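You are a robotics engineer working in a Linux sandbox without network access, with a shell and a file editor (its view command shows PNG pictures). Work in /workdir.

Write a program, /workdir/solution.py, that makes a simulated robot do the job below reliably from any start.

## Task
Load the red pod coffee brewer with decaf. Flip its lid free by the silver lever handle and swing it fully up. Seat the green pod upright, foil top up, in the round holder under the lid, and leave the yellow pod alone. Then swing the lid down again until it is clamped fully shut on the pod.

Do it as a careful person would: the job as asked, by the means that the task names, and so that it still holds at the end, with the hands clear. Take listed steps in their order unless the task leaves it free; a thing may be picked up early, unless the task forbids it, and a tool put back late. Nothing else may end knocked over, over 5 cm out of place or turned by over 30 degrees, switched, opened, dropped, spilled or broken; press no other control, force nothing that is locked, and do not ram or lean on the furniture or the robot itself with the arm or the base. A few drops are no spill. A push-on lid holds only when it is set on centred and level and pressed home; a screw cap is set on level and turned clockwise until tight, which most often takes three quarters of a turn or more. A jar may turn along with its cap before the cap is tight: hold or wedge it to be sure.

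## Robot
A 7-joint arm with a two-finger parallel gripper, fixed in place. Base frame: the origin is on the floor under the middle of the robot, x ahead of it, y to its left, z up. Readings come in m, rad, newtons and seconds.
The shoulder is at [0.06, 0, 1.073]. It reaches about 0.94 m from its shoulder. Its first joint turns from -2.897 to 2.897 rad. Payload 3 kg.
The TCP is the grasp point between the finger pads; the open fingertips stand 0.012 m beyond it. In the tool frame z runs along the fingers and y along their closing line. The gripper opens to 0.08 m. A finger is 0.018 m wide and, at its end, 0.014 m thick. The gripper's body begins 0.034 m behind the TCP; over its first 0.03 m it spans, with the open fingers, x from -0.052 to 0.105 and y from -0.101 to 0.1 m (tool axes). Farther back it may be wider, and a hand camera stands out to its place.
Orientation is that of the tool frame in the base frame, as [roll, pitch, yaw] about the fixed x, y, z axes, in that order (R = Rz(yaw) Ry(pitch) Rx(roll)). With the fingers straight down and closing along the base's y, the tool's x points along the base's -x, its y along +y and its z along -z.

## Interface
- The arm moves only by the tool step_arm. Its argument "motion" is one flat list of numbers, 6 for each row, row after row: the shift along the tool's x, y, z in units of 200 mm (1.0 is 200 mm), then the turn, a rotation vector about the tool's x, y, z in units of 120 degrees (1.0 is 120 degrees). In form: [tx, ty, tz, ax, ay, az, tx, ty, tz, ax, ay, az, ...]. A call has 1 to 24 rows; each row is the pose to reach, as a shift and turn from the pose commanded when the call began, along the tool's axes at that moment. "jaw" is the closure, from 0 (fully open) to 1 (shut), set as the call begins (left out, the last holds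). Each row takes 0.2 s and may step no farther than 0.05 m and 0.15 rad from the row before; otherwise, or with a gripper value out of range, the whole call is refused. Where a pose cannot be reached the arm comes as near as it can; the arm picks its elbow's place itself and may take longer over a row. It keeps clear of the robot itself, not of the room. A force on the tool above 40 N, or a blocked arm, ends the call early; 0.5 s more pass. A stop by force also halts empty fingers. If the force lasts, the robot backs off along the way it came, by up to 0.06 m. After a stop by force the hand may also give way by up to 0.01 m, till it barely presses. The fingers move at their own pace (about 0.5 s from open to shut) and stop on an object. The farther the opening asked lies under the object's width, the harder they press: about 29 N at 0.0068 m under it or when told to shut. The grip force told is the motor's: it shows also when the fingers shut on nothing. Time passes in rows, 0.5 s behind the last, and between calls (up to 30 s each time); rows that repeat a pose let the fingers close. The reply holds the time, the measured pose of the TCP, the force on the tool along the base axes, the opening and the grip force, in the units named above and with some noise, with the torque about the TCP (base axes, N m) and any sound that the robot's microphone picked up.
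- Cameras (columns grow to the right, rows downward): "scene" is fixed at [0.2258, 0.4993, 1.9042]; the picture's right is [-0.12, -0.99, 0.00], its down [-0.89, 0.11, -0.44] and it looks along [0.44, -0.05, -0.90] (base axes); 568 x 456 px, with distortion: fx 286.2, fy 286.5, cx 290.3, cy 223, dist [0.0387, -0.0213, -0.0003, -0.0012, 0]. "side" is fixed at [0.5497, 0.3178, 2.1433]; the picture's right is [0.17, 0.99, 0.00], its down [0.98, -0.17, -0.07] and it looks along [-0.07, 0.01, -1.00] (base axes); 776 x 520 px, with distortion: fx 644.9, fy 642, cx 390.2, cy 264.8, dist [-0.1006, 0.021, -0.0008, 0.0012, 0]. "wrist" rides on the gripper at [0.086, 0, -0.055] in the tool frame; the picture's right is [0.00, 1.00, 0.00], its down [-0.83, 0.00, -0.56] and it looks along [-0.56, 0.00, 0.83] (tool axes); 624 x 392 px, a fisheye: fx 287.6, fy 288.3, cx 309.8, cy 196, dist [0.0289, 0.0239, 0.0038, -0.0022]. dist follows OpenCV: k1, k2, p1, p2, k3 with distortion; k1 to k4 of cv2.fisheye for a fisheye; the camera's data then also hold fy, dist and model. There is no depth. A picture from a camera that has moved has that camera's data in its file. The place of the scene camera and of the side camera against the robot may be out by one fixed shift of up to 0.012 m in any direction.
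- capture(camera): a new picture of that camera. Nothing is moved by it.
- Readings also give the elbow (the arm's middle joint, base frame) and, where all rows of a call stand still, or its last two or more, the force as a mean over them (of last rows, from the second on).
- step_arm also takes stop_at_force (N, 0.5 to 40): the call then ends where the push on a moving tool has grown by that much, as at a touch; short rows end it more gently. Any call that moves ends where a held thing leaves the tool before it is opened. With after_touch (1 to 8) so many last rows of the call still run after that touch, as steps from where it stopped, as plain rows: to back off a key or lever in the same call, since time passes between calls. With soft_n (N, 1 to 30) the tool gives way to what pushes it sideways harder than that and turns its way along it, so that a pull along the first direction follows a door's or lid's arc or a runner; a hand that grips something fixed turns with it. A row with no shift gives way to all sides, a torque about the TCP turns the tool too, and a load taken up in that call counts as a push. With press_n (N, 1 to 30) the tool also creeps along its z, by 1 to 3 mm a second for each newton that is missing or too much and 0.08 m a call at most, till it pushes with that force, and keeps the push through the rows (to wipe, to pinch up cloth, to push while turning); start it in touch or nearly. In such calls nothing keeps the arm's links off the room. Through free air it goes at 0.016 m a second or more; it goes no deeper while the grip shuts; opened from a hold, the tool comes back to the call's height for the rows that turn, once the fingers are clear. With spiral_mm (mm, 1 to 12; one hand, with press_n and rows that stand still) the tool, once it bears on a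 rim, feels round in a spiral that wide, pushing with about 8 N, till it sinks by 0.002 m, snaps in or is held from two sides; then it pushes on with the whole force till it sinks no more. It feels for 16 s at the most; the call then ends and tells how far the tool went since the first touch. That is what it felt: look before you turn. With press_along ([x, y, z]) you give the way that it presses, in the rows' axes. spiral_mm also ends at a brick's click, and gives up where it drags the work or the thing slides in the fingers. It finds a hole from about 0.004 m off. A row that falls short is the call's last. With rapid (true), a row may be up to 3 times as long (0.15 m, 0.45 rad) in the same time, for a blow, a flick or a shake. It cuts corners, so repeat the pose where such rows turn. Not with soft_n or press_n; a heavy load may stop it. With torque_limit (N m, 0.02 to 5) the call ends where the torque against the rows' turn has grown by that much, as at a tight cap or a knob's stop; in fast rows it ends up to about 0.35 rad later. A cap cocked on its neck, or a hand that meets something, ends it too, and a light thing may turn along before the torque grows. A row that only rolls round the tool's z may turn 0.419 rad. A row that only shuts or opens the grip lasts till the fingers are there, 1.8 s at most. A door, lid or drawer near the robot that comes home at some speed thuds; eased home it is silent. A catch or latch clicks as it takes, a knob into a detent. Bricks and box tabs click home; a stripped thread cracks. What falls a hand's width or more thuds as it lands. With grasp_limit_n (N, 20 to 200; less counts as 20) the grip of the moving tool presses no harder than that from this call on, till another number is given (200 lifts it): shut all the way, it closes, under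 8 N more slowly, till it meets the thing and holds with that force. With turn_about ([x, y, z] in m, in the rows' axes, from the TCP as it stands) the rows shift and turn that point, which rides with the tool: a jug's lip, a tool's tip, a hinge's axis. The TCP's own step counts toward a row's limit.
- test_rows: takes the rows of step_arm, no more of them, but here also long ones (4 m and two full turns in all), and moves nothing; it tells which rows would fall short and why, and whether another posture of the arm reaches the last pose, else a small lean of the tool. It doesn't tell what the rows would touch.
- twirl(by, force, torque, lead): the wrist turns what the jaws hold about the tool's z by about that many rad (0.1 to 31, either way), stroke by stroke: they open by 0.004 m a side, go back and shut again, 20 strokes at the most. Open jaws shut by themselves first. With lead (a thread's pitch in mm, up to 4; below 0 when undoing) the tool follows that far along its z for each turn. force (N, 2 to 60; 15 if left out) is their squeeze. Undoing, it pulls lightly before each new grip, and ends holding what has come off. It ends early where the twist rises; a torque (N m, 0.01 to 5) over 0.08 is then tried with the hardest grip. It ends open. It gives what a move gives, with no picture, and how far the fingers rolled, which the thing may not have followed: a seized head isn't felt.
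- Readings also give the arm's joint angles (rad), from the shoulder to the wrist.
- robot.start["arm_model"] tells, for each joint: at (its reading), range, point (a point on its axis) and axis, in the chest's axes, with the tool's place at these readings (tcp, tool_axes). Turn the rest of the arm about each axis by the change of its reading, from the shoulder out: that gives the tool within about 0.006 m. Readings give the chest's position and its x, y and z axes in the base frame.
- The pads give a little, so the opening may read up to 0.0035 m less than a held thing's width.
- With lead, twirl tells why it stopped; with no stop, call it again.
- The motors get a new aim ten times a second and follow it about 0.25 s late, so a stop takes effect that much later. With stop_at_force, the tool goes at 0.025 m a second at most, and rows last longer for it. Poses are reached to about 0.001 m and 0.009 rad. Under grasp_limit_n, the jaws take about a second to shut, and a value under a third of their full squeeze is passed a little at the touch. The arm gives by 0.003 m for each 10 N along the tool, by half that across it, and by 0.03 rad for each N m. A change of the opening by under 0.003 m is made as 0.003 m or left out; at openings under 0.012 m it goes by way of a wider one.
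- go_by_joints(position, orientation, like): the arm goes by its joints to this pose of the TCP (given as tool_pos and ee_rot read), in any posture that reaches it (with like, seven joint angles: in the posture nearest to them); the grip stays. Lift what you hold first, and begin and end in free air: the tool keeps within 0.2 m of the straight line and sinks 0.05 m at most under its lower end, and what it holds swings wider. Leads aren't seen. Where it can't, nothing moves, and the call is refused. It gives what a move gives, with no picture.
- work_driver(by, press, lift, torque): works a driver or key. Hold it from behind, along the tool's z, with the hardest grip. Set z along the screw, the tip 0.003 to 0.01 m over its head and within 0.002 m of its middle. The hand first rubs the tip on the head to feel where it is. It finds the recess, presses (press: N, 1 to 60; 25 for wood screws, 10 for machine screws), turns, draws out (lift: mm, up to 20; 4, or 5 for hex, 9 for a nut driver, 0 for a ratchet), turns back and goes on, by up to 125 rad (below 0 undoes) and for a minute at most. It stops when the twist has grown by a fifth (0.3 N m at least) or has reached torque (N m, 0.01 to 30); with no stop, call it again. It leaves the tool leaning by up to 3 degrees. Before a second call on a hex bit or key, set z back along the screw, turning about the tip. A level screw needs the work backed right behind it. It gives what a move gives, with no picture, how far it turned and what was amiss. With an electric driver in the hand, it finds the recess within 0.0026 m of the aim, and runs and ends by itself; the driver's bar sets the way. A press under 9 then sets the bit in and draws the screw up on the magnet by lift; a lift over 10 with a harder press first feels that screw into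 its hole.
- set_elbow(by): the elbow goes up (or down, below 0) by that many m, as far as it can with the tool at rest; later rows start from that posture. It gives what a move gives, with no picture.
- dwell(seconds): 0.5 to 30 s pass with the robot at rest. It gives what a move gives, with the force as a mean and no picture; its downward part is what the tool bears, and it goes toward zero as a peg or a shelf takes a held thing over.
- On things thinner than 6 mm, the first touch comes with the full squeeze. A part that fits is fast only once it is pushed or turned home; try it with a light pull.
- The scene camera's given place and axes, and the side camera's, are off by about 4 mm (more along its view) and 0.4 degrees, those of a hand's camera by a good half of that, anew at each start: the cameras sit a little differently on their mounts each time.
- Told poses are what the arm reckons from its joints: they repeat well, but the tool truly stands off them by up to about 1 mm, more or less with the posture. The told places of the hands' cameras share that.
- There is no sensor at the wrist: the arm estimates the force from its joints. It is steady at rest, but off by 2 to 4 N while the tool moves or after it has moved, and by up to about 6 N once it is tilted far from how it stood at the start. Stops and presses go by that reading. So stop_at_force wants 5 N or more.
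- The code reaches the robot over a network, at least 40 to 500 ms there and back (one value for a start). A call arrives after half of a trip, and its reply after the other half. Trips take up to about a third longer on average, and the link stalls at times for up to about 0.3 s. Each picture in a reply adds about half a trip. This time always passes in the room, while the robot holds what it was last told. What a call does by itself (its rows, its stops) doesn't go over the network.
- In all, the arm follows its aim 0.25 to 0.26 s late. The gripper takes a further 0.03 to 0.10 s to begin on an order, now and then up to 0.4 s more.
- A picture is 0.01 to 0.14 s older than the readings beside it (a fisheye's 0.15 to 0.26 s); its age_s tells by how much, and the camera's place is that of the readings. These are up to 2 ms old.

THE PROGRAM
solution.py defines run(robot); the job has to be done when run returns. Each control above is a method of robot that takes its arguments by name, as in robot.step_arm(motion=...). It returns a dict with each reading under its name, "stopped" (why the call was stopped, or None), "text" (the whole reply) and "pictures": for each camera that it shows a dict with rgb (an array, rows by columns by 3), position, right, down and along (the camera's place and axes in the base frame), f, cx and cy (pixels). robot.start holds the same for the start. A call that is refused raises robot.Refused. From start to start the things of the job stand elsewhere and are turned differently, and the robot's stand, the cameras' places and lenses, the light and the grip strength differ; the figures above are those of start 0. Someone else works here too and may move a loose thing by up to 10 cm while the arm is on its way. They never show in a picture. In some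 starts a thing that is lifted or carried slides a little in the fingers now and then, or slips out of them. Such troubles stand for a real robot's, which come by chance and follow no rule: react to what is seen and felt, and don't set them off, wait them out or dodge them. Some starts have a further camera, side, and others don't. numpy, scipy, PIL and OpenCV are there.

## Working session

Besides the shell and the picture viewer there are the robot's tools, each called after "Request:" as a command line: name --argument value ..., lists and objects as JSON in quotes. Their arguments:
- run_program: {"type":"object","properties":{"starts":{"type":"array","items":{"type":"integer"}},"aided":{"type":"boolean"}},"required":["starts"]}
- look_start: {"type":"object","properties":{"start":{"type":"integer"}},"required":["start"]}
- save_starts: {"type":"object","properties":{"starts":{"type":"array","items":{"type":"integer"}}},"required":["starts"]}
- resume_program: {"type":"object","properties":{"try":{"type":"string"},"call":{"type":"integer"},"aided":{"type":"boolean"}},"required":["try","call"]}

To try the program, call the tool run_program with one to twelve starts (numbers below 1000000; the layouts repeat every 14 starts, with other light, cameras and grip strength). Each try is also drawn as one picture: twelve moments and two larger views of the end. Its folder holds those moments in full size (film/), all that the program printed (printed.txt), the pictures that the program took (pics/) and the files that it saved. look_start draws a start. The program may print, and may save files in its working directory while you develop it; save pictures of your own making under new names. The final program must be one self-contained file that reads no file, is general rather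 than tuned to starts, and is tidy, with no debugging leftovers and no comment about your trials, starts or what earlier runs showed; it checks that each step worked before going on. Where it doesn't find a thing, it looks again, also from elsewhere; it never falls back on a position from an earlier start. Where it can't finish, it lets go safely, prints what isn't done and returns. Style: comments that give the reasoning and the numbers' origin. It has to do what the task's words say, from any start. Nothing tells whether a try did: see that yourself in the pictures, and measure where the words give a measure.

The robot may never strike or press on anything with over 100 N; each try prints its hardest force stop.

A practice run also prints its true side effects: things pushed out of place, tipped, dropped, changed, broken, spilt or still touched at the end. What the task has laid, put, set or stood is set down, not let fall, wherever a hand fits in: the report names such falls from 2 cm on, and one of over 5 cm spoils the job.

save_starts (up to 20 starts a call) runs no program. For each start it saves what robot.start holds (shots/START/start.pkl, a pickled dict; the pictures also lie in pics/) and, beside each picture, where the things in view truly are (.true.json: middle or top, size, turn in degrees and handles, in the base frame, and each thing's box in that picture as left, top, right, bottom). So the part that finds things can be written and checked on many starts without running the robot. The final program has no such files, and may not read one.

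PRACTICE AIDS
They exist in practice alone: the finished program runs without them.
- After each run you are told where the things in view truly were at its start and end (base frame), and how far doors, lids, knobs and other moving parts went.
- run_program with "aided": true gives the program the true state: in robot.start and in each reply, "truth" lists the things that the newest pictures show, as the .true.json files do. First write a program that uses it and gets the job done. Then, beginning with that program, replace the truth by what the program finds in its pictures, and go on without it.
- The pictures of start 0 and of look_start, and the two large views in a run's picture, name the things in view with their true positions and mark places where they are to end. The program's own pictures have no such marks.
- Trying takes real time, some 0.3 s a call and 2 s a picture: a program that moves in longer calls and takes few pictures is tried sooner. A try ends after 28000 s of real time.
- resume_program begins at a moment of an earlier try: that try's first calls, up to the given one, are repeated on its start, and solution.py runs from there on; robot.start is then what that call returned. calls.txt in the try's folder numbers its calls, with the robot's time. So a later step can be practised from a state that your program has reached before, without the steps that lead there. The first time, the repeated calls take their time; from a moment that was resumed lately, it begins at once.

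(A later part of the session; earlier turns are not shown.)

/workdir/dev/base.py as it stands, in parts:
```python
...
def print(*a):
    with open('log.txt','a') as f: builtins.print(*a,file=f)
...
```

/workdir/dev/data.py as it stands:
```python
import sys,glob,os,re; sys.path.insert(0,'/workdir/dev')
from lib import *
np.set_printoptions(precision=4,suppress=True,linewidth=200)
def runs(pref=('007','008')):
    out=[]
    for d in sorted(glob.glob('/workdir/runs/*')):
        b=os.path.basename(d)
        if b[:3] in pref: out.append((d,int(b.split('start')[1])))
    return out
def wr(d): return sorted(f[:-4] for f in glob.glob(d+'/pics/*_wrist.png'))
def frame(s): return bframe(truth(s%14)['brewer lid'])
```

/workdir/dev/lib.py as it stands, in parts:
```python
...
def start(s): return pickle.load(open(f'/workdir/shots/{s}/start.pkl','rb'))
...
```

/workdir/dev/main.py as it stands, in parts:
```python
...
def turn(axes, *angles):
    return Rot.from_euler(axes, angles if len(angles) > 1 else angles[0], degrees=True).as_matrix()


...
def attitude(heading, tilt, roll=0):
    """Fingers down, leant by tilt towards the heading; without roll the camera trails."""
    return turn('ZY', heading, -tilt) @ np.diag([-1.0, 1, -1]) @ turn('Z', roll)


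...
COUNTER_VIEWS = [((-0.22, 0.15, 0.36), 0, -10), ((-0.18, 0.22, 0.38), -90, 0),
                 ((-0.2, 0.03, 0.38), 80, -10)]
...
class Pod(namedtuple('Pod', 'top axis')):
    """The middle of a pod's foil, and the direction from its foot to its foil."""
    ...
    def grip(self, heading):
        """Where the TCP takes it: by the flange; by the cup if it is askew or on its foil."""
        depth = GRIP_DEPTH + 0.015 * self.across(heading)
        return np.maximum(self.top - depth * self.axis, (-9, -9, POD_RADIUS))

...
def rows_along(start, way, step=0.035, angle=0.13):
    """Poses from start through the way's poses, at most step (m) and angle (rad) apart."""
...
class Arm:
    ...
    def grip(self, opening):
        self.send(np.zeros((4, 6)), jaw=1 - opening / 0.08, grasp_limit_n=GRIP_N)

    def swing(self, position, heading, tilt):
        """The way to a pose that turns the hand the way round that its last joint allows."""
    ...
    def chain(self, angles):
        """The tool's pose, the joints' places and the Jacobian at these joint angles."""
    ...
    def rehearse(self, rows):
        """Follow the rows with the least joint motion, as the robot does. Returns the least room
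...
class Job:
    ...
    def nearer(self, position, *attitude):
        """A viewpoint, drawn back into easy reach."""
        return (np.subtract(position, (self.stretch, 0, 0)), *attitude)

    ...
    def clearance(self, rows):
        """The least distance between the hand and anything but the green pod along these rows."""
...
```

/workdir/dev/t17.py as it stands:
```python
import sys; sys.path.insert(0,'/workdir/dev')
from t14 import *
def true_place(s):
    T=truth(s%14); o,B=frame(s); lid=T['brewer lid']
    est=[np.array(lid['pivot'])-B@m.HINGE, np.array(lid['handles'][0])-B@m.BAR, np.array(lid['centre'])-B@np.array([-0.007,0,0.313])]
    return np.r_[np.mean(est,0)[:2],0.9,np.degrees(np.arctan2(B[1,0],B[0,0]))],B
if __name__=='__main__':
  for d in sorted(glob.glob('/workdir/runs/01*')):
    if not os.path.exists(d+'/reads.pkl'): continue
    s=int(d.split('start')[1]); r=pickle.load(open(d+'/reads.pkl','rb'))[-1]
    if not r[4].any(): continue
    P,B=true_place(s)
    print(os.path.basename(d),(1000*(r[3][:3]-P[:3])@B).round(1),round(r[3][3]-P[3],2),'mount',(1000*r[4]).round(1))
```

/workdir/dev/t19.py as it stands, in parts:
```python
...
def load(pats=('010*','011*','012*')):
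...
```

```bash
cd /workdir; sed -n 420,960p dev/main.py
```

```text
    """The robot, with poses (position, axes) in the frame at self.place (x, y, z, yaw)."""

    def __init__(self, robot):
        self.robot, self.reply, self.place = robot, robot.start, np.zeros(4)
        self.heard_click = False
        model = robot.start['arm_model']
        chest = np.array(robot.start['chest position'])
        axes = np.array(robot.start['chest axes'])
        self.rest, self.limits = np.array(model['at']), np.array(model['range'])
        self.joints = list(zip(chest + model['point'] @ axes, unit(model['axis'] @ axes)))
        self.tool = chest + model['tcp'] @ axes, (model['tool_axes'] @ axes).T

    def local(self, position, axes=np.eye(3)):
        frame = turn('Z', self.place[3])
        return (position - self.place[:3]) @ frame, frame.T @ axes

    @property
    def pose(self):
        axes = Rot.from_euler('xyz', self.reply['ee_rot']).as_matrix()
        return self.local(np.array(self.reply['tool_pos']), axes)

    @property
    def shoulder(self):
        return self.local(self.joints[0][0])[0]

    @property
    def width(self):
        return self.reply['gripper_width']

    def send(self, motion, **options):
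        self.reply = self.robot.step_arm(motion=np.ravel(motion).tolist(), **options)
        self.heard_click |= any('heard' in line and 'click' in line
                                for line in self.reply['text'].splitlines())

    def move(self, way, step=0.035, opening=None, **options):
        """Go along the way; True if its end was reached. Two rows of rest follow, so that the arm
        has settled for a picture, and the measured pose is the one that the next rows count from."""
        if opening is not None:
            options['jaw'] = 1 - opening / 0.08
        rows = rows_along(self.pose, way, step)
        while rows:
            (position, axes), motion = self.pose, []
            for p, a in rows[:22]:
                twist = Rot.from_matrix(axes.T @ a).as_rotvec(degrees=True)
                motion.append(np.r_[(p - position) @ axes / 0.2, twist / 120])
            self.send(motion + motion[-1:] * 2, **options)
            if self.reply['stopped'] or np.linalg.norm(self.pose[0] - p) > 0.01:
                return False
            rows = rows[22:]
        return True

    def travel(self, way, **options):
        """A move through free air, which nothing should stop."""
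        if not self.move(way, **options):
            raise Trouble('the arm did not get through: %s' % (self.reply['stopped'] or 'out of reach'))

    def grip(self, opening):
        self.send(np.zeros((4, 6)), jaw=1 - opening / 0.08, grasp_limit_n=GRIP_N)

    def swing(self, position, heading, tilt):
        """The way to a pose that turns the hand the way round that its last joint allows."""
        start, axes = self.pose
        now = np.r_[start, wrist_heading(np.degrees(np.arctan2(-axes[1, 0], -axes[0, 0]))),
                    np.degrees(np.arcsin(-axes[2, 0]))]
        goal = np.r_[position, wrist_heading(heading), tilt]
        n = 1 + int(abs(goal[3] - now[3]) / 45)
        return [pose(*values) for values in np.linspace(now, goal, n + 1)[1:]]

    def chain(self, angles):
        """The tool's pose, the joints' places and the Jacobian at these joint angles."""
        rotation, shift = self.local(np.zeros(3))[::-1]
        points, axes = [], []
        for (point, axis), change in zip(self.joints, angles - self.rest):
            points.append(rotation @ point + shift)
            axes.append(rotation @ axis)
            rotation = rotation @ cv2.Rodrigues(axis * change)[0]
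            shift = points[-1] - rotation @ point
        position, points = rotation @ self.tool[0] + shift, np.array(points)
        jacobian = np.c_[np.cross(axes, position - points), axes].T
        return position, rotation @ self.tool[1], points, jacobian

    def rehearse(self, rows):
        """Follow the rows with the least joint motion, as the robot does. Returns the least room
        to a joint's limit (rad), and between the elbow or wrist and the window (m)."""
        angles, to_limit, to_window = np.array(self.reply['joint angles']), np.inf, np.inf
        for p, a in rows:
            for _ in range(3):
                position, axes, points, jacobian = self.chain(angles)
                error = np.r_[p - position, Rot.from_matrix(a @ axes.T).as_rotvec()]
                angles = angles + jacobian.T @ np.linalg.solve(
                    jacobian @ jacobian.T + 1e-4 * np.eye(6), error)
            if np.linalg.norm(error) > 0.005:
                return -1, -1
            to_limit = min(to_limit, *(angles - self.limits[:, 0]), *(self.limits[:, 1] - angles))
            to_window = min(to_window, points[3:, 1].min() - WINDOW - 0.1)  # links are that thick
        return to_limit, to_window


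Route = namedtuple('Route', 'down goal up heading tilt')


# ---------------------------------------------------------------------------------- the job

class Job:
    def __init__(self, robot):
        self.robot, self.arm = robot, Arm(robot)
        self.mount = np.zeros(6)  # the wrist camera's mounting error
        self.yellow = None
        self.holding = None
        self.set_in = False  # whether the pod came into the holder by hand, not by a fall

    def picture(self, camera='wrist'):
        return View(self.robot.capture(camera=camera)['pictures'][camera])

    def look(self):
        return self.picture().within(self.arm.place, self.mount)

    @property
    def stretch(self):
        """By how much the brewer stands beyond easy reach."""
        return max(np.hypot(*self.arm.shoulder[:2]) - EASY_REACH, 0)

    def nearer(self, position, *attitude):
        """A viewpoint, drawn back into easy reach."""
        return (np.subtract(position, (self.stretch, 0, 0)), *attitude)

    def at_handle(self, angle, back=0.004):
        """The grasp with the handle's bar across the middle of the pads. The round bar rolls
        between them, so the hand keeps nearly one attitude: more tilt straightens the wrist,
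        less meets the raised lid. At the top, 10 degrees more give 3 cm more reach."""
        gain = np.interp(self.stretch, (0.04, 0.08), (10, 20))
        axes = attitude(0, 45 + gain * angle / LID_OPEN, 90)
        return with_lid(BAR, angle) - back * axes[:, 2], axes

    @property
    def pod_tilt(self):
        """The hand leans back at the holder to clear the raised lid; more, if it has to stretch."""
        return np.interp(self.stretch, (0.05, 0.08), (22, TILT_RANGE[1]))

    # ------------------------------------------------------------------ the brewer

    def find_brewer(self):
        arm = self.arm
        views = [View(picture) for picture in self.robot.start['pictures'].values()]
        place, here = spot_brewer(views), arm.pose[0]
        for heading in (0, 50, 100, -50, -100):
            if place is not None:
                break
            arm.travel(arm.swing(here, heading, 10))
            views = [self.picture('scene'), self.picture()]
            place = spot_brewer(views)
        if place is None:
            raise Trouble('no red brewer in sight')

        # Its turn is still unsure, so look from the robot's side of it, where there is room
        # whatever that turn is. The hand gets there before it turns, as it may start by a wall.
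        middle = place[:3] + turn('Z', place[3]) @ MIDDLE
        away = (middle - arm.shoulder)[:2]
        here = np.r_[middle[:2] - 0.33 * unit(away), place[2] + 0.48]
        arm.travel([(here, arm.pose[1])])
        arm.travel(arm.swing(here, np.degrees(np.arctan2(away[1], away[0])), 15))
        views.append(self.picture())
        place = spot_brewer(views)
        if place is None or brewer_overlap(views[-1:], place) < 0.6:
            raise Trouble('the red thing does not look like the brewer')
        arm.place = place
        if not (self.measure_brewer(views[-1:]) or self.measure_brewer([])):
            raise Trouble('the brewer could not be measured')

    def measure_brewer(self, earlier):
        """Fit the buttons and the shut lid's edges. The hand's own pads are fitted along with
        them, since they show how far the camera sits off its told place."""
        arm, rough, views, hands = self.arm, self.arm.place, [], []
        for viewpoint in BREWER_VIEWS:
            arm.travel([self.nearer(*viewpoint)], opening=0.08)
            views.append(self.picture())
            position, axes = arm.pose
            hands.append([((PAD + (0, arm.width / 2, 0)) * (1, side, 1)) @ axes.T + position
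                          for side in (-1, 1)])
        arm.place = fit_silhouette(earlier + views, rough, (0.008, 0.004, 0.002, 0.001))[1]

        def model(x):
            parts = []
            for view, pads in zip(views, hands):
                seen, own = view.within(x[:4], x[4:]), view.within(rough, x[4:])
                parts += [(seen, LID, 'red')] + [(seen, button, 'not red') for button in BUTTONS]
                parts += [(own, pad, 'dark') for pad in pads]
            return parts

        # The hand's camera is said to be off by about 2 mm and 0.2 degrees.
        spread = np.array([0.02] * 3 + [5] + [0.002] * 3 + [0.0035] * 3)
        x, shares = fit_outlines(model, np.r_[arm.place, np.zeros(6)], spread, (12, 8, 5, 3))
        shares = shares.reshape(len(views), -1)
        # Most of the lid's outline is red against red, and shows no edge.
        if shares[:, 0].mean() < 0.1 or np.median(shares[:, 1:3]) < 0.35:
            arm.travel([self.nearer(*LID_VIEWS[0])])
            return False
        arm.place, self.mount = x[:4], x[4:]
        return True

    # ------------------------------------------------------------------ the lid

    def fit_lid(self, view):
        """The share of edges that fit, the lid's angle and the brewer's place. The brewer stands
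        loose and may have slid; its buttons tell that, and show until the lid is about half up."""
        place = self.arm.place
        seen = view.within(place, self.mount)
        rough = max(range(0, LID_OPEN + 4, 2), key=lambda angle: seen.red_overlap(
            BODY + [with_lid(LID, angle)], [with_lid(ROD, angle)]))
        marks, slide = (BUTTONS, 0.005) if rough < 46 else ([], 0.0002)
        # Part way up, the handle covers the lid's edges, but stands out well against it.
        solid, colour = (ROD, 'not red') if 18 < rough < 72 else (LID, 'red')

        def model(x):
            seen = view.within(place + (x[1], x[2], 0, x[3]), self.mount)
            return [(seen, with_lid(solid, x[0]), colour)] + [(seen, m, 'not red') for m in marks]

        spread = np.array([10, slide, slide, 100 * slide])
        x, shares = fit_outlines(model, [rough, 0, 0, 0], spread, (18, 12, 6, 3))
        return shares[0], x[0], place + (x[1], x[2], 0, x[3])

    def lid_angle(self, expected):
        """Measure the lid; from a second place too, if it does not look as expected."""
        fits = []
        for viewpoint in LID_VIEWS:
            self.arm.travel([self.nearer(*viewpoint)])
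            share, angle, place = self.fit_lid(self.picture())
            if share > 0.12:  # half of what the shut lid shows
                fits.append((share, angle, place))
                if abs(angle - expected) < 5:
                    del fits[:-1]
                    break
        if not fits:
            raise Trouble('the lid is not to be seen')
        _, angle, self.arm.place = max(fits, key=lambda fit: fit[0])
        return angle

    def swing_lid(self, start, near, beyond, force):
        """Take the handle at the angle start, swing it to near, then feel on towards beyond until
        it resists with this force. Lets go, and returns the angle reached, or None."""
        arm, reached = self.arm, None

        def arc(first, last, pace):
            count = 2 + int(abs(last - first) / pace)
            return [self.at_handle(angle) for angle in np.linspace(first, last, count)[1:]]

        def angle_held():
            return min(np.arange(-5, LID_OPEN + 8, 0.25),
                       key=lambda angle: np.linalg.norm(self.at_handle(angle)[0] - arm.pose[0]))

        # The closing fingers draw the lid to the hand's line, which it cannot reach beyond its
        # stop: gripped there, the bar would sit at the back of the pads and roll off them.
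        start = min(start, LID_OPEN - 2)
        arm.travel([self.at_handle(start, 0.05)], opening=FOR_HANDLE)
        self.holding = 'handle'
        if arm.move([self.at_handle(start)], step=0.01, stop_at_force=10):
            arm.grip(0)
            # A free lid needs about 5 N; the guard keeps a blocked one from being forced.
            if abs(arm.width - BAR_WIDTH) < 0.004:
                if arm.move(arc(start, near, 3), stop_at_force=20):
                    arm.move(arc(near, beyond, 1), stop_at_force=force)
                if abs(arm.width - BAR_WIDTH) < 0.004:
                    reached = angle_held()
        self.let_go_of_handle()
        return reached

    def let_go_of_handle(self):
        """As soon as the inner finger has room, open wider, so that no pad can hook the bar."""
        self.arm.grip(FOR_HANDLE)
        position, axes = self.arm.pose
        self.holding = None
        self.arm.travel([(position - 0.008 * axes[:, 2], axes)])
        self.arm.travel([(position - 0.05 * axes[:, 2], axes)], step=0.015, opening=OFF_HANDLE)

    def open_lid(self, angle):
        for _ in range(3):
            reached = self.swing_lid(angle, max(angle, LID_OPEN - 4), LID_OPEN + 3, 7)
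            angle = self.lid_angle(LID_OPEN)
            # It may settle back by 2 or 3 degrees once it is let go.
            if reached is not None and reached > LID_OPEN - 2 and angle > LID_OPEN - 5:
                print('The lid is up, at %.1f degrees.' % angle)
                return
            if angle < 3:
                self.measure_brewer([])
        raise Trouble('the lid did not go fully up')

    def shut_lid(self):
        angle = self.lid_angle(LID_OPEN)
        for force in (12, 18, 24):
            self.arm.heard_click = False
            reached = self.swing_lid(angle, min(angle, 5), -2.5, force)
            angle = self.lid_angle(0)
            # Without the click it counts as shut only if a harder push moves it no farther.
            if reached is not None and angle < 1.5 and (self.arm.heard_click or force > 12):
                print('The lid is shut, at %.1f degrees.' % angle)
                return
        raise Trouble('the lid did not clamp shut')

    # ------------------------------------------------------------------ the pod

    def clearance(self, rows):
        """The least distance between the hand and anything but the green pod along these rows."""
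        points = np.concatenate([HAND @ axes.T + position for position, axes in rows])
        shoulder = self.arm.shoulder
        boxes = KEEP_OUT + [(shoulder - (0.09, 0.09, 9), shoulder + 0.09)]  # the robot's own foot
        gaps = [np.maximum(low - points, points - high).max(1).min() for low, high in boxes]
        if self.yellow is not None:
            offsets = points - self.yellow.top
            gaps.append(np.maximum(np.hypot(*offsets.T[:2]) - POD_RADIUS, offsets[:, 2]).min())
        return min(gaps)

    def plan(self, options):
        """The best route among options (position, heading, tilt, drawback). A route turns the hand
        at cruising height, comes down in front of the brewer and goes on level to over its goal."""
        best, best_score = None, -np.inf
        for position, heading, tilt, drawback in options:
            axes, hover = attitude(heading, tilt), position + HOVER * UP
            low = np.r_[min(hover[0], FRONT), hover[1:]]
            high = np.r_[low[:2], max(low[2], CRUISE)]
            down = self.arm.swing(high, heading, tilt) + [(low, axes), (hover, axes)]
            rows = rows_along(self.arm.pose, down + [(position, axes)])
            room = self.clearance(rows)
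            # Room counts up to 2 cm, a joint's up to 0.25 rad, the elbow's up to 10 cm.
            score = min(room / 0.02, 1) - abs(wrist_heading(heading)) / 360 - drawback
            if room < 0.001 or score + 1 < best_score:
                continue
            to_limit, to_window = self.arm.rehearse(rows)
            score += min(to_limit / 0.25, 1) / 2 + min(to_window / 0.1, 1) / 2
            if to_limit > 0 and to_window > 0 and score > best_score:
                up = [(hover, axes), (low, axes), (high, axes)]
                best, best_score = Route(down, (position, axes), up, heading, tilt), score
        if best is None:
            raise Trouble('there is no room for the hand at the pod')
        return best

    def see_pods(self):
        """The green pod, or None. A fallen one may hide its foil: then it is the cup that is not
        the yellow pod's, and its foil is checked once it stands again."""
        view = self.look()
        self.yellow = (find_pods(view, 'yellow', FOIL, STANDING[:1]) + [self.yellow])[0]
        pods = find_pods(view, 'green', FOIL, STANDING + FALLEN)
        if pods and not pods[0].upright:
            # A foil seen nearly edge on could face either way; the cup behind it tells which.
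            top, axis = pods[0]
            pods = [cup for cup in find_pods(view, 'cream', POD, FALLEN)
                    if np.linalg.norm(cup.top - top) < 0.01 and cup.axis @ axis < 0] + pods
        elif not pods and self.yellow is not None:
            pods = [cup for cup in find_pods(view, 'cream', POD, FALLEN)
                    if np.hypot(*(cup.top - self.yellow.top)[:2]) > 0.04]
        return pods[0] if pods else None

    def search(self):
        for viewpoint in COUNTER_VIEWS + [self.nearer(*HOLDER_VIEW)] + COUNTER_VIEWS[:1]:
            self.arm.travel(self.arm.swing(*viewpoint), opening=FOR_POD)
            pod = self.see_pods()
            if pod is not None:
                return pod
        raise Trouble('the green pod is nowhere in sight')

    def measure_holder(self):
        """Centre the frame on the holder's rim, in case the brewer has slid under the pull."""
        for back in (0, 0.02):
            position, heading, tilt = self.nearer(*HOLDER_VIEW)
            self.arm.travel(self.arm.swing(np.subtract(position, (back, 0, 0)), heading, tilt),
                            opening=FOR_POD)
            view = self.look()
            x, shares = fit_outlines(lambda x: [(view, HOLDER_RIM + np.r_[x, 0], 'not red')],
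                                     [0, 0], np.array([0.01, 0.01]), (16, 8, 4, 3))
            if shares[0] > 0.25:
                shift = turn('Z', self.arm.place[3]) @ np.r_[x, 0]
                self.arm.place = self.arm.place + np.r_[shift, 0]
                return
        raise Trouble('the holder is not to be seen')

    def holds_pod(self):
        """The pod is from 34 mm wide at its foot to 47 mm at its flange."""
        if not 0.03 < self.arm.width < 0.05:
            self.holding = None
        return self.holding == 'pod'

    def carry(self, way, **options):
        """Move with the pod. False if it is lost; the hand has then gone on along the way."""
        for goal in way:
            if not self.arm.move([goal], step=0.025, **options):
                self.arm.grip(0)
                if self.holds_pod():
                    raise Trouble('the arm was stopped: %s' % self.arm.reply['stopped'])
                print('The pod has slipped out of the fingers.')
                self.arm.travel([goal], opening=FOR_POD)
        return self.holds_pod()

    def pick_up(self, pod, route):
        """Take the pod to cruising height, after a last look from just over it: someone may have
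        moved it. If it is not as planned, it is left, and returned as it was seen."""
        arm = self.arm
        arm.travel(route.down, opening=FOR_POD)
        now = self.see_pods()
        grasp = [((now or pod).grip(route.heading), route.goal[1])]
        if now is None or not pod.agrees(now) or self.clearance(grasp) < 0:
            print('The pod is not as it was seen before.')
            arm.travel(route.up)
            return now
        if arm.move(grasp, step=0.01, stop_at_force=7):
            arm.grip(0)
            self.holding, self.set_in = 'pod', False
            if self.holds_pod():
                self.carry(route.up)
                return None
            arm.grip(FOR_POD)
        arm.travel(route.up, step=0.025)
        return None

    def stand_up(self, pod):
        """Turn a fallen pod about the line between the pads and set it on the worktop. It rights
        itself from any lean under 36 degrees, where its middle is over the edge of its foot.
        Left leaning by more, it falls on its side and gets another turn."""
        def tilts(heading, tilt):
            """The hand's tilt that would set the pod upright, and the nearest that it can take."""
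            ahead, _, up = pod.axis @ turn('Z', heading)
            wanted = tilt + np.degrees(np.arctan2(ahead, up))
            return wanted, np.clip(wanted, *TILT_RANGE)

        # Best is a heading along the pod, but at the holder the lid allows only those near 0.
        # A lean across the pads of over 45 degrees (sine 0.7) would put a pad on the foil.
        headings = [h for h in [0, *(pod.facing + np.arange(0, 360, 20))] if pod.across(h) < 0.7]
        options = [(pod.grip(h), h, tilt, 6 * pod.across(h) + np.ptp(tilts(h, tilt)) / 20)
                   for h in headings for tilt in range(-40, 31, 5)]
        route = self.plan(sorted(options, key=lambda option: option[3]))
        seen = self.pick_up(pod, route)
        if self.holding:
            self.put_down(tilts(route.heading, route.tilt)[1])
        return seen

    def put_down(self, tilt):
        """Set the held pod on a free spot of the worktop in front of the brewer."""
        spots = [np.array([x, y, POD_HEIGHT - GRIP_DEPTH]) for x in (-0.17, -0.22) for y in (0.1, 0.2)]
        route = self.plan((spot, heading, tilt, 0) for spot in spots
                          if self.yellow is None or np.linalg.norm(spot - self.yellow.top) > 0.1
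                          for heading in (0, -45, 45, -90, 90, 135, 180))
        if self.carry(route.down):
            position, axes = route.goal
            self.arm.move([(position - 0.012 * UP, axes)], step=0.005, stop_at_force=6)
        self.arm.grip(FOR_POD)
        self.holding = None
        self.arm.travel(route.up, step=0.025)

    def pod_in_hand(self):
        """How the pod hangs, seen against the red deck: its foot's middle from the TCP, and its
        pitch. It may have slid; where the picture shows no clear change, it hangs as gripped."""
        view, top = self.look(), self.arm.pose[0] + GRIP_DEPTH * UP
        x, shares = fit_outlines(lambda x: [(view, CUP @ turn('Y', x[3]).T + top + x[:3], 'pale')],
                                 np.zeros(4), np.array([0.005, 0.002, 0.005, 8]), (30, 12, 6, 3))
        foot = (GRIP_DEPTH - POD_HEIGHT) * UP
        seen = GRIP_DEPTH * UP + x[:3] - POD_HEIGHT * turn('Y', x[3])[:, 2]
        if shares[0] < 0.3 or np.linalg.norm(seen - foot) < 0.003:
            return foot, 0
        print('The pod has slid by %.0f mm in the fingers.' % (1000 * np.linalg.norm(seen - foot)))
        return seen, x[3]

    def seat(self):
        """Carry the held pod to the holder and set it on the holder's floor. Returns what is then
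        seen of it, or None."""
        arm, floor = self.arm, HOLDER_FLOOR * UP
        over = floor + 0.09 * UP  # a pod that has slid by 2 cm still passes over the rim
        way = arm.swing((FRONT, 0.05, over[2]), 0, self.pod_tilt) + [pose(*over, 0, self.pod_tilt)]
        if not self.carry(way):
            return None
        for force in (5, 7, 9):  # the force reading wanders, so a touch may be false
            foot, pitch = self.pod_in_hand()
            righted = turn('Y', -np.clip(pitch, -15, 4))  # more would bring the palm to the lid
            goal, axes = floor - righted @ foot, righted @ attitude(0, self.pod_tilt)
            if not self.carry([(goal + 0.03 * UP, axes)]):
                break
            arm.move([(goal - 0.008 * UP, axes)], step=0.004, stop_at_force=force)
            if not self.holds_pod() or arm.pose[0][2] < goal[2] + 0.006:
                break
            if not self.carry(way[-1:]):
                break
        else:
            arm.travel([pose(FRONT, 0.05, over[2], 0, self.pod_tilt)])
            self.put_down(self.pod_tilt)
            return None
        self.set_in = self.holds_pod()
        arm.grip(OFF_POD)
        self.holding = None
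        arm.travel([(np.r_[arm.pose[0][:2], over[2]], arm.pose[1])], step=0.015)
        arm.travel(arm.swing(*self.nearer(*HOLDER_VIEW)), opening=FOR_POD)
        return self.see_pods()

    def seated(self, pod):
        """The cup has 7 mm of play in the holder; on its rim it would stand 2 cm higher."""
        offset = pod.top - (HOLDER_FLOOR + POD_HEIGHT) * UP
        return np.hypot(*offset[:2]) < 0.006 and abs(offset[2]) < 0.005 and pod.lean < 8

    def load_pod(self):
        self.measure_holder()
        pod = None
        for _ in range(12):
            pod = pod or self.search()
            if self.set_in and self.seated(pod):
                print('The pod is seated, %.1f mm off centre.' % (1000 * np.hypot(*pod.top[:2])))
                return
            if not pod.upright:
                print('The pod leans by %.0f degrees.' % pod.lean)
                pod = self.stand_up(pod)
                continue
            route = self.plan((pod.grip(heading), heading, self.pod_tilt, 0)
                              for heading in sorted(range(-120, 211, 15), key=abs))
            pod = self.pick_up(pod, route)
            if self.holding:
                pod = self.seat()
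        raise Trouble('the pod could not be seated')

    def let_go(self):
        """Leave things safe: the handle released, a held pod set down."""
        if self.holding == 'handle':
            self.let_go_of_handle()
        elif self.holding == 'pod':
            position, axes = self.arm.pose
            lifted = position + 0.03 * UP
            clear = np.r_[min(lifted[0], FRONT), lifted[1:]]
            self.arm.travel([(lifted, axes), (clear, axes), (np.r_[clear[:2], CRUISE], axes)])
            self.put_down(self.pod_tilt)


def run(robot):
    job = Job(robot)
    steps = [('finding the brewer', job.find_brewer), ('raising the lid', lambda: job.open_lid(0)),
             ('seating the green pod', job.load_pod), ('shutting the lid', job.shut_lid)]
    for done, (_, step) in enumerate(steps):
        try:
            step()
        except (Trouble, robot.Refused) as why:
            print('Not done: %s (%s).' % (', '.join(name for name, _ in steps[done:]), why))
            try:
                job.let_go()
            except (Trouble, robot.Refused) as why:
                print('The hand could not get clear (%s).' % why)
            return
    print('The brewer is loaded with the decaf pod and shut.')
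```

```bash
cd /workdir; cat dev/mk.sh dev/lg.sh dev/harness.py dev/tail.py dev/t14.py dev/t31.py; ls runs | tail -20
```

```text
#!/bin/bash
cd /workdir
if [ -z "$1" ]; then cat dev/main.py dev/tail.py > solution.py; else (cat dev/main.py dev/tail.py; sed "s/@MODE@/$1/" dev/harness.py) > solution.py; fi
python -c "import ast;ast.parse(open('solution.py').read())"
#!/bin/bash
# usage: lg.sh run [from-pattern]
sed 's/  */ /g; s/ q \[[^]]*\]//; s/elb \[[^]]*\]//; s/the force on the tool changed by as much as was aske\?/FORCE/; s/\[\] *$//' /workdir/runs/$1/log.txt | grep -v '^ E ' | cut -c1-170 | sed -n "/${2:-find_brewer}/,\$p"


# ---- practice harness: puts the pod in an awkward state once
import os, zlib
MODE = '@MODE@'
_seat = Job.seat
def _truth(job, tag):
    r = job.robot.capture(camera='wrist')
    for t in r.get('truth', []):
        if 'pod' in str(t.get('name')) and 'brewer' not in str(t.get('name')):
            _log('   TRUTH', tag, {k: v for k, v in t.items() if k not in ('box',)})
def seat(self):
    if getattr(self, 'messed', False):
        return _seat(self)
    self.messed = True
    arm = self.arm
    rng = np.random.default_rng(zlib.crc32(self.robot.start['pictures']['scene']['rgb'].tobytes()))
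    if MODE in ('tip', 'askew'):
        for _ in range(50):
            spot = np.array([rng.uniform(-0.27, -0.11), rng.uniform(0.0, 0.25), 0.05])
            h = rng.uniform(-130, 220)
            if self.yellow is not None and np.linalg.norm(spot - self.yellow.top) < 0.09: continue
            try:
                route = self.plan([(spot, h, -33, 0)]); break
            except Trouble: pass
        print('HARNESS tip at', spot, h)
        self.carry(route.down + [route.goal])
        arm.grip(FOR_POD); self.holding = None
        arm.travel(route.up)
        return None
    if MODE == 'drop':
        z = rng.uniform(0.2, 0.36)
        p, a = arm.pose
        print('HARNESS drop from', z)
        self.carry([(np.r_[p[:2], z], a)])
        arm.grip(FOR_POD); self.holding = None
        arm.travel([(p, a)])
        return None
    if MODE == 'cock':
        f = rng.uniform(-180, 180); off = -0.013 * turn('Z', f)[:, 0]
        print('HARNESS cock', f)
        self.carry(arm.swing((FRONT, 0.05, 0.37), 0, self.pod_tilt) + [pose(off[0], off[1], 0.37, 0, self.pod_tilt), pose(off[0], off[1], 0.343, 0, self.pod_tilt)])
        arm.grip(FOR_POD); self.holding = None
        arm.travel([pose(off[0], off[1], 0.38, 0, self.pod_tilt)])
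        arm.travel(arm.swing(*self.nearer(*HOLDER_VIEW)), opening=FOR_POD)
        return self.see_pods()
    if MODE == 'holder':
        off = np.r_[rng.uniform(-0.025, 0.0), rng.uniform(-0.015, 0.015), 0]
        z = rng.uniform(0.345, 0.37)
        print('HARNESS drop over holder', off, z)
        self.carry(arm.swing((FRONT, 0.05, 0.37), 0, self.pod_tilt) + [pose(off[0], off[1], 0.37, 0, self.pod_tilt), pose(off[0], off[1], z, 0, self.pod_tilt)])
        arm.grip(FOR_POD); self.holding = None
        arm.travel([pose(off[0], off[1], 0.37, 0, self.pod_tilt)])
        arm.travel(arm.swing(*self.nearer(*HOLDER_VIEW)), opening=FOR_POD)
        return self.see_pods()
Job.seat = seat

if MODE == 'askew':
    _su = Job.stand_up
    def stand_up(self, pod):
        if getattr(self, 'asked', False): return _su(self, pod)
        self.asked = True; want = (20, 40)[int(1e5 * abs(pod.top[0])) % 2]; print('HARNESS askew', want)
        plan0 = self.plan
        def plan(options):
            del self.plan
            return plan0([o for o in options if abs(abs((o[1] - pod.facing + 90) % 180 - 90) - want) < 1])
        self.plan = plan
        return _su(self, pod)
    Job.stand_up = stand_up


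# ---- development logging
import inspect, re
np.set_printoptions(precision=4,suppress=True,linewidth=250)
def _log(*a):
    with open('log.txt','a') as f: print(*a,file=f)
_send=Arm.send
def send(self,motion,**kw):
    mp=lambda r:(np.array(r['tool_pos']),Rot.from_euler('xyz',r['ee_rot']).as_matrix())
    c=getattr(self,'cmd',None) or mp(self.reply); row=np.array(motion)[-1]
    c=(c[0]+c[1]@row[:3]*0.2,c[1]@Rot.from_rotvec(row[3:]*120,degrees=True).as_matrix())
    _send(self,motion,**kw); n=mp(self.reply); self.cmd=n if self.reply['stopped'] else c
    _log('      E',(1000*(n[0]-c[0])@turn('Z',self.place[3])).round(1),(1000*Rot.from_matrix(n[1]@c[1].T).as_rotvec()@turn('Z',self.place[3])).round(1))
    r=self.reply; p,R=self.pose; B=turn('Z',self.place[3])
    who=[f.function for f in inspect.stack()[1:6] if f.function not in ('move','travel','run','<lambda>')][:2]
    _log('/'.join(who),'t=%.1f'%r['t'],'p',p,'F',(np.array(r['force'])@B).round(1),'w',r['gripper_width'],'q',np.round(r['joint angles'],2),'elb',self.local(np.array(r['elbow']))[0].round(2),(r['stopped'] or '')[:70],re.findall(r'heard.*',r['text']))
Arm.send=send
_fit=fit_outlines
def fit_outlines(model,guess,spread,reaches):
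    x,s=_fit(model,guess,spread,reaches); _log('   FIT',inspect.stack()[1].function,model(x)[0][2],np.array(guess,float),'->',x,s.round(2)); return x,s
_plan=Job.plan
def plan(self,options):
    r=_plan(self,options); _log('   PLAN',r.goal[0],r.heading,r.tilt,'room',round(self.clearance([r.goal]),4)); return r
Job.plan=plan
_pic=Job.picture
_reads=[]
def picture(self,camera='wrist'):
    import pickle,inspect
    _reads.append((inspect.stack()[1].function+'/'+inspect.stack()[2].function,camera,{k:self.arm.reply[k] for k in ('tool_pos','ee_rot','gripper_width')},self.arm.place.copy(),self.mount.copy())); pickle.dump(_reads,open('reads.pkl','wb'))
    return _pic(self,camera)
Job.picture=picture
import sys; sys.path.insert(0,'/workdir/dev')
from data import *
import main as m, pickle, time, glob
def views(d):
    reads=pickle.load(open(d+'/reads.pkl','rb')); files=[f for f in wr(d) if not f.endswith('000_wrist')]
    reads=[r for r in reads if r[1]=='wrist']
    if len(reads)!=len(files):
        from t28 import allviews
        yield from allviews(d); return
    for r,f in zip(reads,files): yield r,f
if __name__=='__main__':
  for pat in sys.argv[1:]:
    for d in sorted(glob.glob('/workdir/runs/'+pat)):
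        if not os.path.exists(d+'/reads.pkl'): continue
        for r,f in views(d):
            if 'see_pods' not in r[0]: continue
            t=time.time(); v=m.View(loadcam(f)).within(r[3],r[4])
            g=m.find_pods(v,'green',m.FOIL,m.STANDING+m.FALLEN); y=m.find_pods(v,'yellow',m.FOIL,m.STANDING[:1]); c=m.find_pods(v,'cream',m.POD,m.FALLEN)
            sh=lambda L:' '.join('(%.0f %.0f %.0f l%.0f f%.0f)'%(*(1000*p.top),p.lean,p.facing if 12<p.lean<170 else 0) for p in L)
            print(os.path.basename(d)[4:],os.path.basename(f)[:3],'G',sh(g),'Y',sh(y),'C',sh(c),'%.1fs'%(time.time()-t))
import sys; sys.path.insert(0,'/workdir/dev')
from t21 import *
rng=np.random.default_rng(int(sys.argv[1]))
class Done(Exception): pass
res=[]
for k in range(int(sys.argv[2])):
    s=int(rng.integers(14)); st=start(s); j=m.Job(types.SimpleNamespace(start=st)); P,B=true_place(s); j.arm.place=P
    d=sorted(glob.glob(f'/workdir/runs/0*_start{s}'))
    # arm at the first counter view
    rows=m.rows_along(j.arm.pose,j.arm.swing(*m.COUNTER_VIEWS[0]))
    ang=np.array(j.arm.reply['joint angles'])
    for p,a in rows:
        for _ in range(5):
            pos,ax,pts,J=j.arm.chain(ang); e=np.r_[p-pos,Rot.from_matrix(a@ax.T).as_rotvec()]; ang=ang+J.T@np.linalg.solve(J@J.T+1e-4*np.eye(6),e)
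    F=m.turn('Z',P[3]); j.arm.reply=dict(st,**{'joint angles':ang,'tool_pos':F@p+P[:3],'ee_rot':Rot.from_matrix(F@a).as_euler('xyz')})
    j.yellow=m.Pod(np.array([-0.236,0.294,0.041]),m.UP)
    while True:
        c=np.array([rng.uniform(-0.33,0.03),rng.uniform(-0.02,0.33)]); f=rng.uniform(-180,180); ax=m.turn('ZY',f,80)[:,2]
        top=np.r_[c+0.02*ax[:2],0.0235]; pts=m.POD@m.turn('ZY',f,80).T+top
        if ((pts[:,0]>-0.067)&(pts[:,1]<0.088)).any() or np.linalg.norm(c-j.yellow.top[:2])<0.05: continue
        break
    if len(sys.argv)>3:
        ax=m.turn('ZY',f,38)[:,2]; top=np.array([0,0,0.309])+0.0205*ax
        if sys.argv[3]=='lie': ax=m.turn('ZY',f,80)[:,2]; top=np.r_[rng.uniform(-0.04,0.04),rng.uniform(-0.06,0.06),0.305]
    def pick(pod,route): raise Done((route.heading-f+90)%180-90,route.tilt)
    j.pick_up=pick
    try: j.stand_up(m.Pod(top,ax))
    except Done as e:
        res.append(1)
        if len(sys.argv)>3: print('   ok',s,round(f),np.round(e.args,1))
    except m.Trouble: res.append(0); print(s,top.round(3),round(f))
print(np.mean(res))
019_start13
019_start4
020_start0
020_start1
020_start10
020_start11
020_start3
020_start6
021_start0
021_start1
021_start2
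021_start5
021_start6
021_start9
022_start0
022_start1
022_start3
022_start4
022_start7
022_start8
```

```bash
cd /workdir; python dev/t14.py 022_start8; dev/lg.sh 022_start8 measure_holder; cat runs/022_start8/printed.txt; ls runs/022_start8 runs/022_start8/pics runs/022_start8/film; python dev/t31.py 1 24 cock
```

```text
start8 035 G (-192 216 41 l0 f0) Y (-236 294 41 l0 f0) C (-186 221 -0 l180 f0) 0.2s
start8 038 G (-193 217 41 l0 f0) Y (-237 294 41 l0 f0) C  0.2s
start8 054 G (-12 -7 324 l33 f-159) (-13 -7 325 l27 f-161) (-10 -6 320 l58 f170) Y  C (-17 -6 328 l37 f-164) (-0 -16 303 l70 f-144) 0.1s
measure_holder/load_pod t=56.2 p [-0.045 0.0016 0.4246] F [-1.4 0.1 1. ] w 0.0676  
 FIT measure_holder not red [0. 0.] -> [ 0.0003 -0.0004] [0.58]
search/load_pod t=59.2 p [-0.2202 0.1495 0.361 ] F [-1.3 1.6 0.6] w 0.0676  
 FIT find_pods yellow [-0.2364 0.2934 0.041 0. 0. 0. ] -> [-0.2364 0.294 0.041 0.0019 -0.0001 -0.0003] [1.]
 FIT find_pods green [-0.193 0.2159 0.041 0. 0. 0. ] -> [-0.1924 0.2165 0.041 -0.0006 0.0008 0.1831] [1.]
 PLAN [-0.1924 0.2165 0.04 ] -15 22.0 room 0.0154
pick_up/load_pod t=64.0 p [-0.1934 0.2173 0.1046] F [1.3 0.4 0.3] w 0.0676  
 FIT find_pods yellow [-0.238 0.2929 0.041 0. 0. 0. ] -> [-0.2365 0.2943 0.041 0.002 0.0019 -0.017 ] [0.77]
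 FIT find_pods green [-0.1964 0.2182 0.041 0. 0. 0. ] -> [-0.1933 0.2174 0.0409 -0.002 -0.0033 0.1035] [1.]
 FIT find_pods green [-0.1767 0.2132 0.0235 0. 0. 0. ] -> [-0.1782 0.2136 0.0233 -0.0022 -0.0092 0.0025] [0.2]
pick_up/load_pod t=68.2 p [-0.1925 0.2177 0.0404] F [-1.1 -0.8 2.5] w 0.0676  
grip/pick_up t=71.0 p [-0.1924 0.2176 0.0404] F [-1.1 -0.6 2.7] w 0.046  
carry/pick_up t=72.8 p [-0.1929 0.2159 0.1044] F [ 0.2 1.3 -1.2] w 0.046  
carry/pick_up t=74.1 p [-0.1922 0.2166 0.1054] F [-1.1 0.4 -0.9] w 0.046  
carry/pick_up t=77.5 p [-0.1944 0.2171 0.3599] F [-1.1 0.6 -2. ] w 0.0456  
carry/seat t=80.1 p [-0.1694 0.0496 0.3695] F [-1.7 -0.4 0.4] w 0.0456  
carry/seat t=82.9 p [0.0111 0.0045 0.3705] F [-1.9 0.5 -1.4] w 0.0456  
carry/seat t=84.5 p [0.012 0.0053 0.3431] F [-1.9 0.4 1.1] w 0.0456  
grip/seat t=86.3 p [0.0119 0.0052 0.3431] F [-2. 0.6 1.3] w 0.0676  
seat/load_pod t=87.9 p [0.0122 0.0051 0.3804] F [-2.9 1.1 -1.6] w 0.0676  
seat/load_pod t=89.6 p [-0.0449 0.0002 0.4246] F [-0.1 -0.7 0.9] w 0.0676  
 FIT find_pods green [-0.0145 -0.0061 0.325 0. 0. 0. ] -> [-0.0121 -0.0069 0.324 0.0101 0.0434 0.0772] [1.]
 FIT find_pods green [-0.0116 -0.0063 0.322 0. 0. 0. ] -> [-0.0128 -0.0067 0.3251 0.1395 -0.4453 0.0457] [0.97]
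 FIT find_pods green [ 0.0049 -0.0069 0.305 0. 0. 0. ] -> [-0.0099 -0.0063 0.3196 -0.0007 0.3813 -0.1527] [0.88]
 FIT find_pods cream [-0.0096 -0.0065 0.325 0. 0. 0. ] -> [-0.0167 -0.0064 0.328 0.0733 -0.0277 0.1809] [0.94]
 FIT find_pods cream [-0.0016 -0.0247 0.305 0. 0. 0. ] -> [-0.0002 -0.0161 0.3029 -0.1532 0.0988 -0.4031] [0.55]
The lid is up, at 95.0 degrees.
HARNESS cock -157.67035686521226
The pod leans by 33 degrees.
Not done: seating the green pod, shutting the lid (there is no room for the hand at the pod).
runs/022_start8:
calls.txt
film
film.png
log.txt
pics
printed.txt
reads.pkl
solution.py

runs/022_start8/film:
00_0s.png
01_6s.png
02_18s.png
03_24s.png
04_29s.png
05_44s.png
06_49s.png
07_64s.png
08_71s.png
09_77s.png
10_90s.png
11_90s.png

runs/022_start8/pics:
000_scene.json
000_scene.png
000_side.json
000_side.png
000_wrist.json
000_wrist.png
004_wrist.json
004_wrist.png
006_wrist.json
006_wrist.png
009_wrist.json
009_wrist.png
012_wrist.json
012_wrist.png
014_wrist.json
014_wrist.png
030_wrist.json
030_wrist.png
033_wrist.json
033_wrist.png
035_wrist.json
035_wrist.png
038_wrist.json
038_wrist.png
054_wrist.json
054_wrist.png
   ok 6 118 [60. 15.]
   ok 7 -170 [ 0. 20.]
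   ok 12 104 [60. 30.]
   ok 10 -132 [-40.  15.]
   ok 5 90 [80. 20.]
   ok 5 173 [ 0. 20.]
   ok 10 -80 [80. 15.]
   ok 13 100 [80. 15.]
   ok 5 51 [-50.9  20. ]
   ok 8 -86 [80. 20.]
   ok 4 91 [80. 20.]
   ok 11 128 [40. 25.]
   ok 9 -81 [81.3 15. ]
   ok 12 79 [-79.2  15. ]
   ok 5 50 [-50.2  20. ]
   ok 11 -126 [-40.  25.]
   ok 0 32 [-32.2  20. ]
   ok 6 151 [20. 20.]
   ok 13 -92 [-88.4  15. ]
   ok 11 -121 [-40.  30.]
   ok 2 -116 [-60.  15.]
   ok 5 -86 [80. 20.]
   ok 7 -43 [40. 20.]
   ok 5 -25 [24.8 20. ]
1.0
```

```bash
cd /workdir; cat > dev/t32.py <<'EOF'
import sys; sys.path.insert(0,'/workdir/dev')
from t21 import *
s=int(sys.argv[1]); st=start(s); j=m.Job(types.SimpleNamespace(start=st)); P,B=true_place(s); j.arm.place=P
def goto(vp):
    rows=m.rows_along(j.arm.pose,j.arm.swing(*vp))
    ang=np.array(j.arm.reply['joint angles'])
    for p,a in rows:
        for _ in range(5):
            pos,ax,pts,J=j.arm.chain(ang); e=np.r_[p-pos,Rot.from_matrix(a@ax.T).as_rotvec()]; ang=ang+J.T@np.linalg.solve(J@J.T+1e-4*np.eye(6),e)
    F=m.turn('Z',P[3]); j.arm.reply=dict(st,**{'joint angles':ang,'tool_pos':F@p+P[:3],'ee_rot':Rot.from_matrix(F@a).as_euler('xyz')})
goto(m.COUNTER_VIEWS[0]); goto(j.nearer(*m.HOLDER_VIEW))
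print('stretch',j.stretch, j.arm.shoulder)
j.yellow=m.Pod(np.array([-0.236,0.294,0.041]),m.UP)
pod=m.Pod(np.array([-0.0121,-0.0069,0.324]),m.turn('ZY',-159,33)[:,2])
for h in [0,21,1,-19,41]:
    for tilt in range(-10,31,5):
        position=pod.grip(h); axes=m.attitude(h,tilt); hover=position+m.HOVER*m.UP
        low=np.r_[min(hover[0],m.FRONT),hover[1:]]; high=np.r_[low[:2],max(low[2],m.CRUISE)]
        down=j.arm.swing(high,h,tilt)+[(low,axes),(hover,axes)]
        rows=m.rows_along(j.arm.pose,down+[(position,axes)])
        print(h,tilt,round(j.clearance(rows),4),round(j.clearance([(position,axes)]),4),np.round(j.arm.rehearse(rows),3))
EOF
python dev/t32.py 8
```

```text
stretch 0 [-0.6737  0.0824  0.173 ]
0 -10 -0.0068 -0.0068 [-1 -1]
0 -5 -0.0034 -0.0013 [-1 -1]
0 0 -0.0019 0.0051 [-1 -1]
0 5 0.0033 0.008 [0.843 0.064]
0 10 0.0073 0.0073 [1.034 0.064]
0 15 0.0068 0.0068 [1.124 0.064]
0 20 0.0064 0.0064 [1.045 0.064]
0 25 0.006 0.006 [0.969 0.063]
0 30 0.0058 0.0058 [0.896 0.061]
21 -10 -0.009 -0.009 [-1 -1]
21 -5 -0.0086 -0.0016 [-1 -1]
21 0 -0.0052 -0.0026 [-1 -1]
21 5 -0.0049 -0.0049 [0.811 0.06 ]
21 10 -0.0049 -0.0049 [0.989 0.057]
21 15 -0.0029 -0.0029 [1.13  0.052]
21 20 0.0005 0.0005 [1.086 0.047]
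21 25 0.0041 0.0041 [1.015 0.042]
21 30 0.0077 0.0077 [0.947 0.038]
1 -10 -0.0067 -0.0067 [-1 -1]
1 -5 -0.0042 -0.0011 [-1 -1]
1 0 -0.0023 0.0044 [-1 -1]
1 5 0.0029 0.0081 [0.842 0.064]
1 10 0.0074 0.0074 [1.033 0.064]
1 15 0.0069 0.0069 [1.125 0.063]
1 20 0.0065 0.0065 [1.046 0.063]
1 25 0.0061 0.0061 [0.97  0.062]
1 30 0.0059 0.0059 [0.897 0.06 ]
-19 -10 -0.011 -0.011 [-1 -1]
-19 -5 -0.0081 -0.0032 [-1 -1]
-19 0 -0.0083 0.0013 [-1 -1]
-19 5 -0.0035 0.0046 [0.845 0.067]
-19 10 0.0017 0.0033 [1.035 0.07 ]
-19 15 0.0028 0.0028 [1.121 0.071]
-19 20 0.0035 0.0035 [1.044 0.071]
-19 25 0.0036 0.0036 [0.971 0.072]
-19 30 0.0039 0.0039 [0.901 0.072]
41 -10 -0.033 -0.033 [-1 -1]
41 -5 -0.0267 -0.0267 [-1 -1]
41 0 -0.0202 -0.0202 [-1 -1]
41 5 -0.0179 -0.0179 [0.759 0.058]
41 10 -0.0154 -0.0154 [0.91  0.051]
41 15 -0.0128 -0.0128 [1.03  0.041]
41 20 -0.01 -0.01 [1.132 0.032]
41 25 -0.0071 -0.0071 [1.09  0.024]
41 30 -0.0042 -0.0042 [1.035 0.017]
```

View /workdir/runs/022_start8/pics/054_wrist.png

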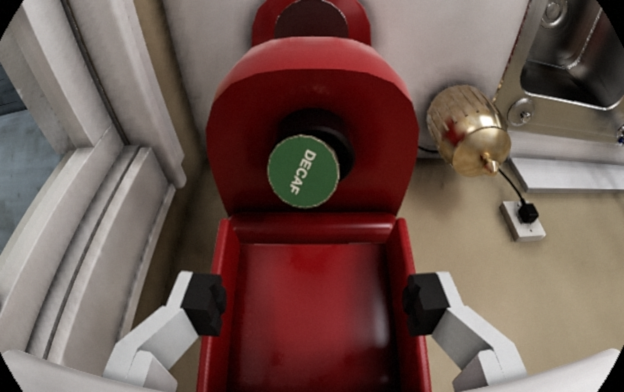

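```bash
cd /workdir; diff <(sed -n '1,959p' runs/022_start8/solution.py) dev/main.py; grep -v '^ *E ' runs/022_start8/log.txt | grep 't=' | tail -4; cat >> dev/t32.py <<'EOF'
import pickle
r=pickle.load(open('/workdir/runs/022_start8/reads.pkl','rb'))[-1]
print(r, P)
EOF
python dev/t32.py 8 | tail -2
```

```text
carry/seat t=84.5 p [0.012  0.0053 0.3431] F [-1.9  0.4  1.1] w 0.0456 q [ 1.61  0.39 -1.18  1.48  0.5   1.15 -0.38] elb [-0.52  0.14  0.45]  []
grip/seat t=86.3 p [0.0119 0.0052 0.3431] F [-2.   0.6  1.3] w 0.0676 q [ 1.61  0.39 -1.18  1.48  0.5   1.15 -0.38] elb [-0.52  0.14  0.45]  []
seat/load_pod t=87.9 p [0.0122 0.0051 0.3804] F [-2.9  1.1 -1.6] w 0.0676 q [ 1.57  0.41 -1.18  1.36  0.52  1.25 -0.37] elb [-0.51  0.14  0.45]  []
seat/load_pod t=89.6 p [-0.0449  0.0002  0.4246] F [-0.1 -0.7  0.9] w 0.0676 q [ 1.63  0.31 -1.23  1.3   0.38  1.48 -0.32] elb [-0.53  0.12  0.46]  []
41 30 -0.0042 -0.0042 [1.035 0.017]
('look/see_pods', 'wrist', {'tool_pos': [0.5626, 0.387, 1.3255], 'ee_rot': [3.14, 0.26, -2.361], 'gripper_width': 0.0676}, array([ 0.5945,  0.4186,  0.9009, 44.9942]), array([-0.0015,  0.0007,  0.002 , -0.0004, -0.0021, -0.0002])) [ 0.5947  0.418   0.9    45.    ]
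```

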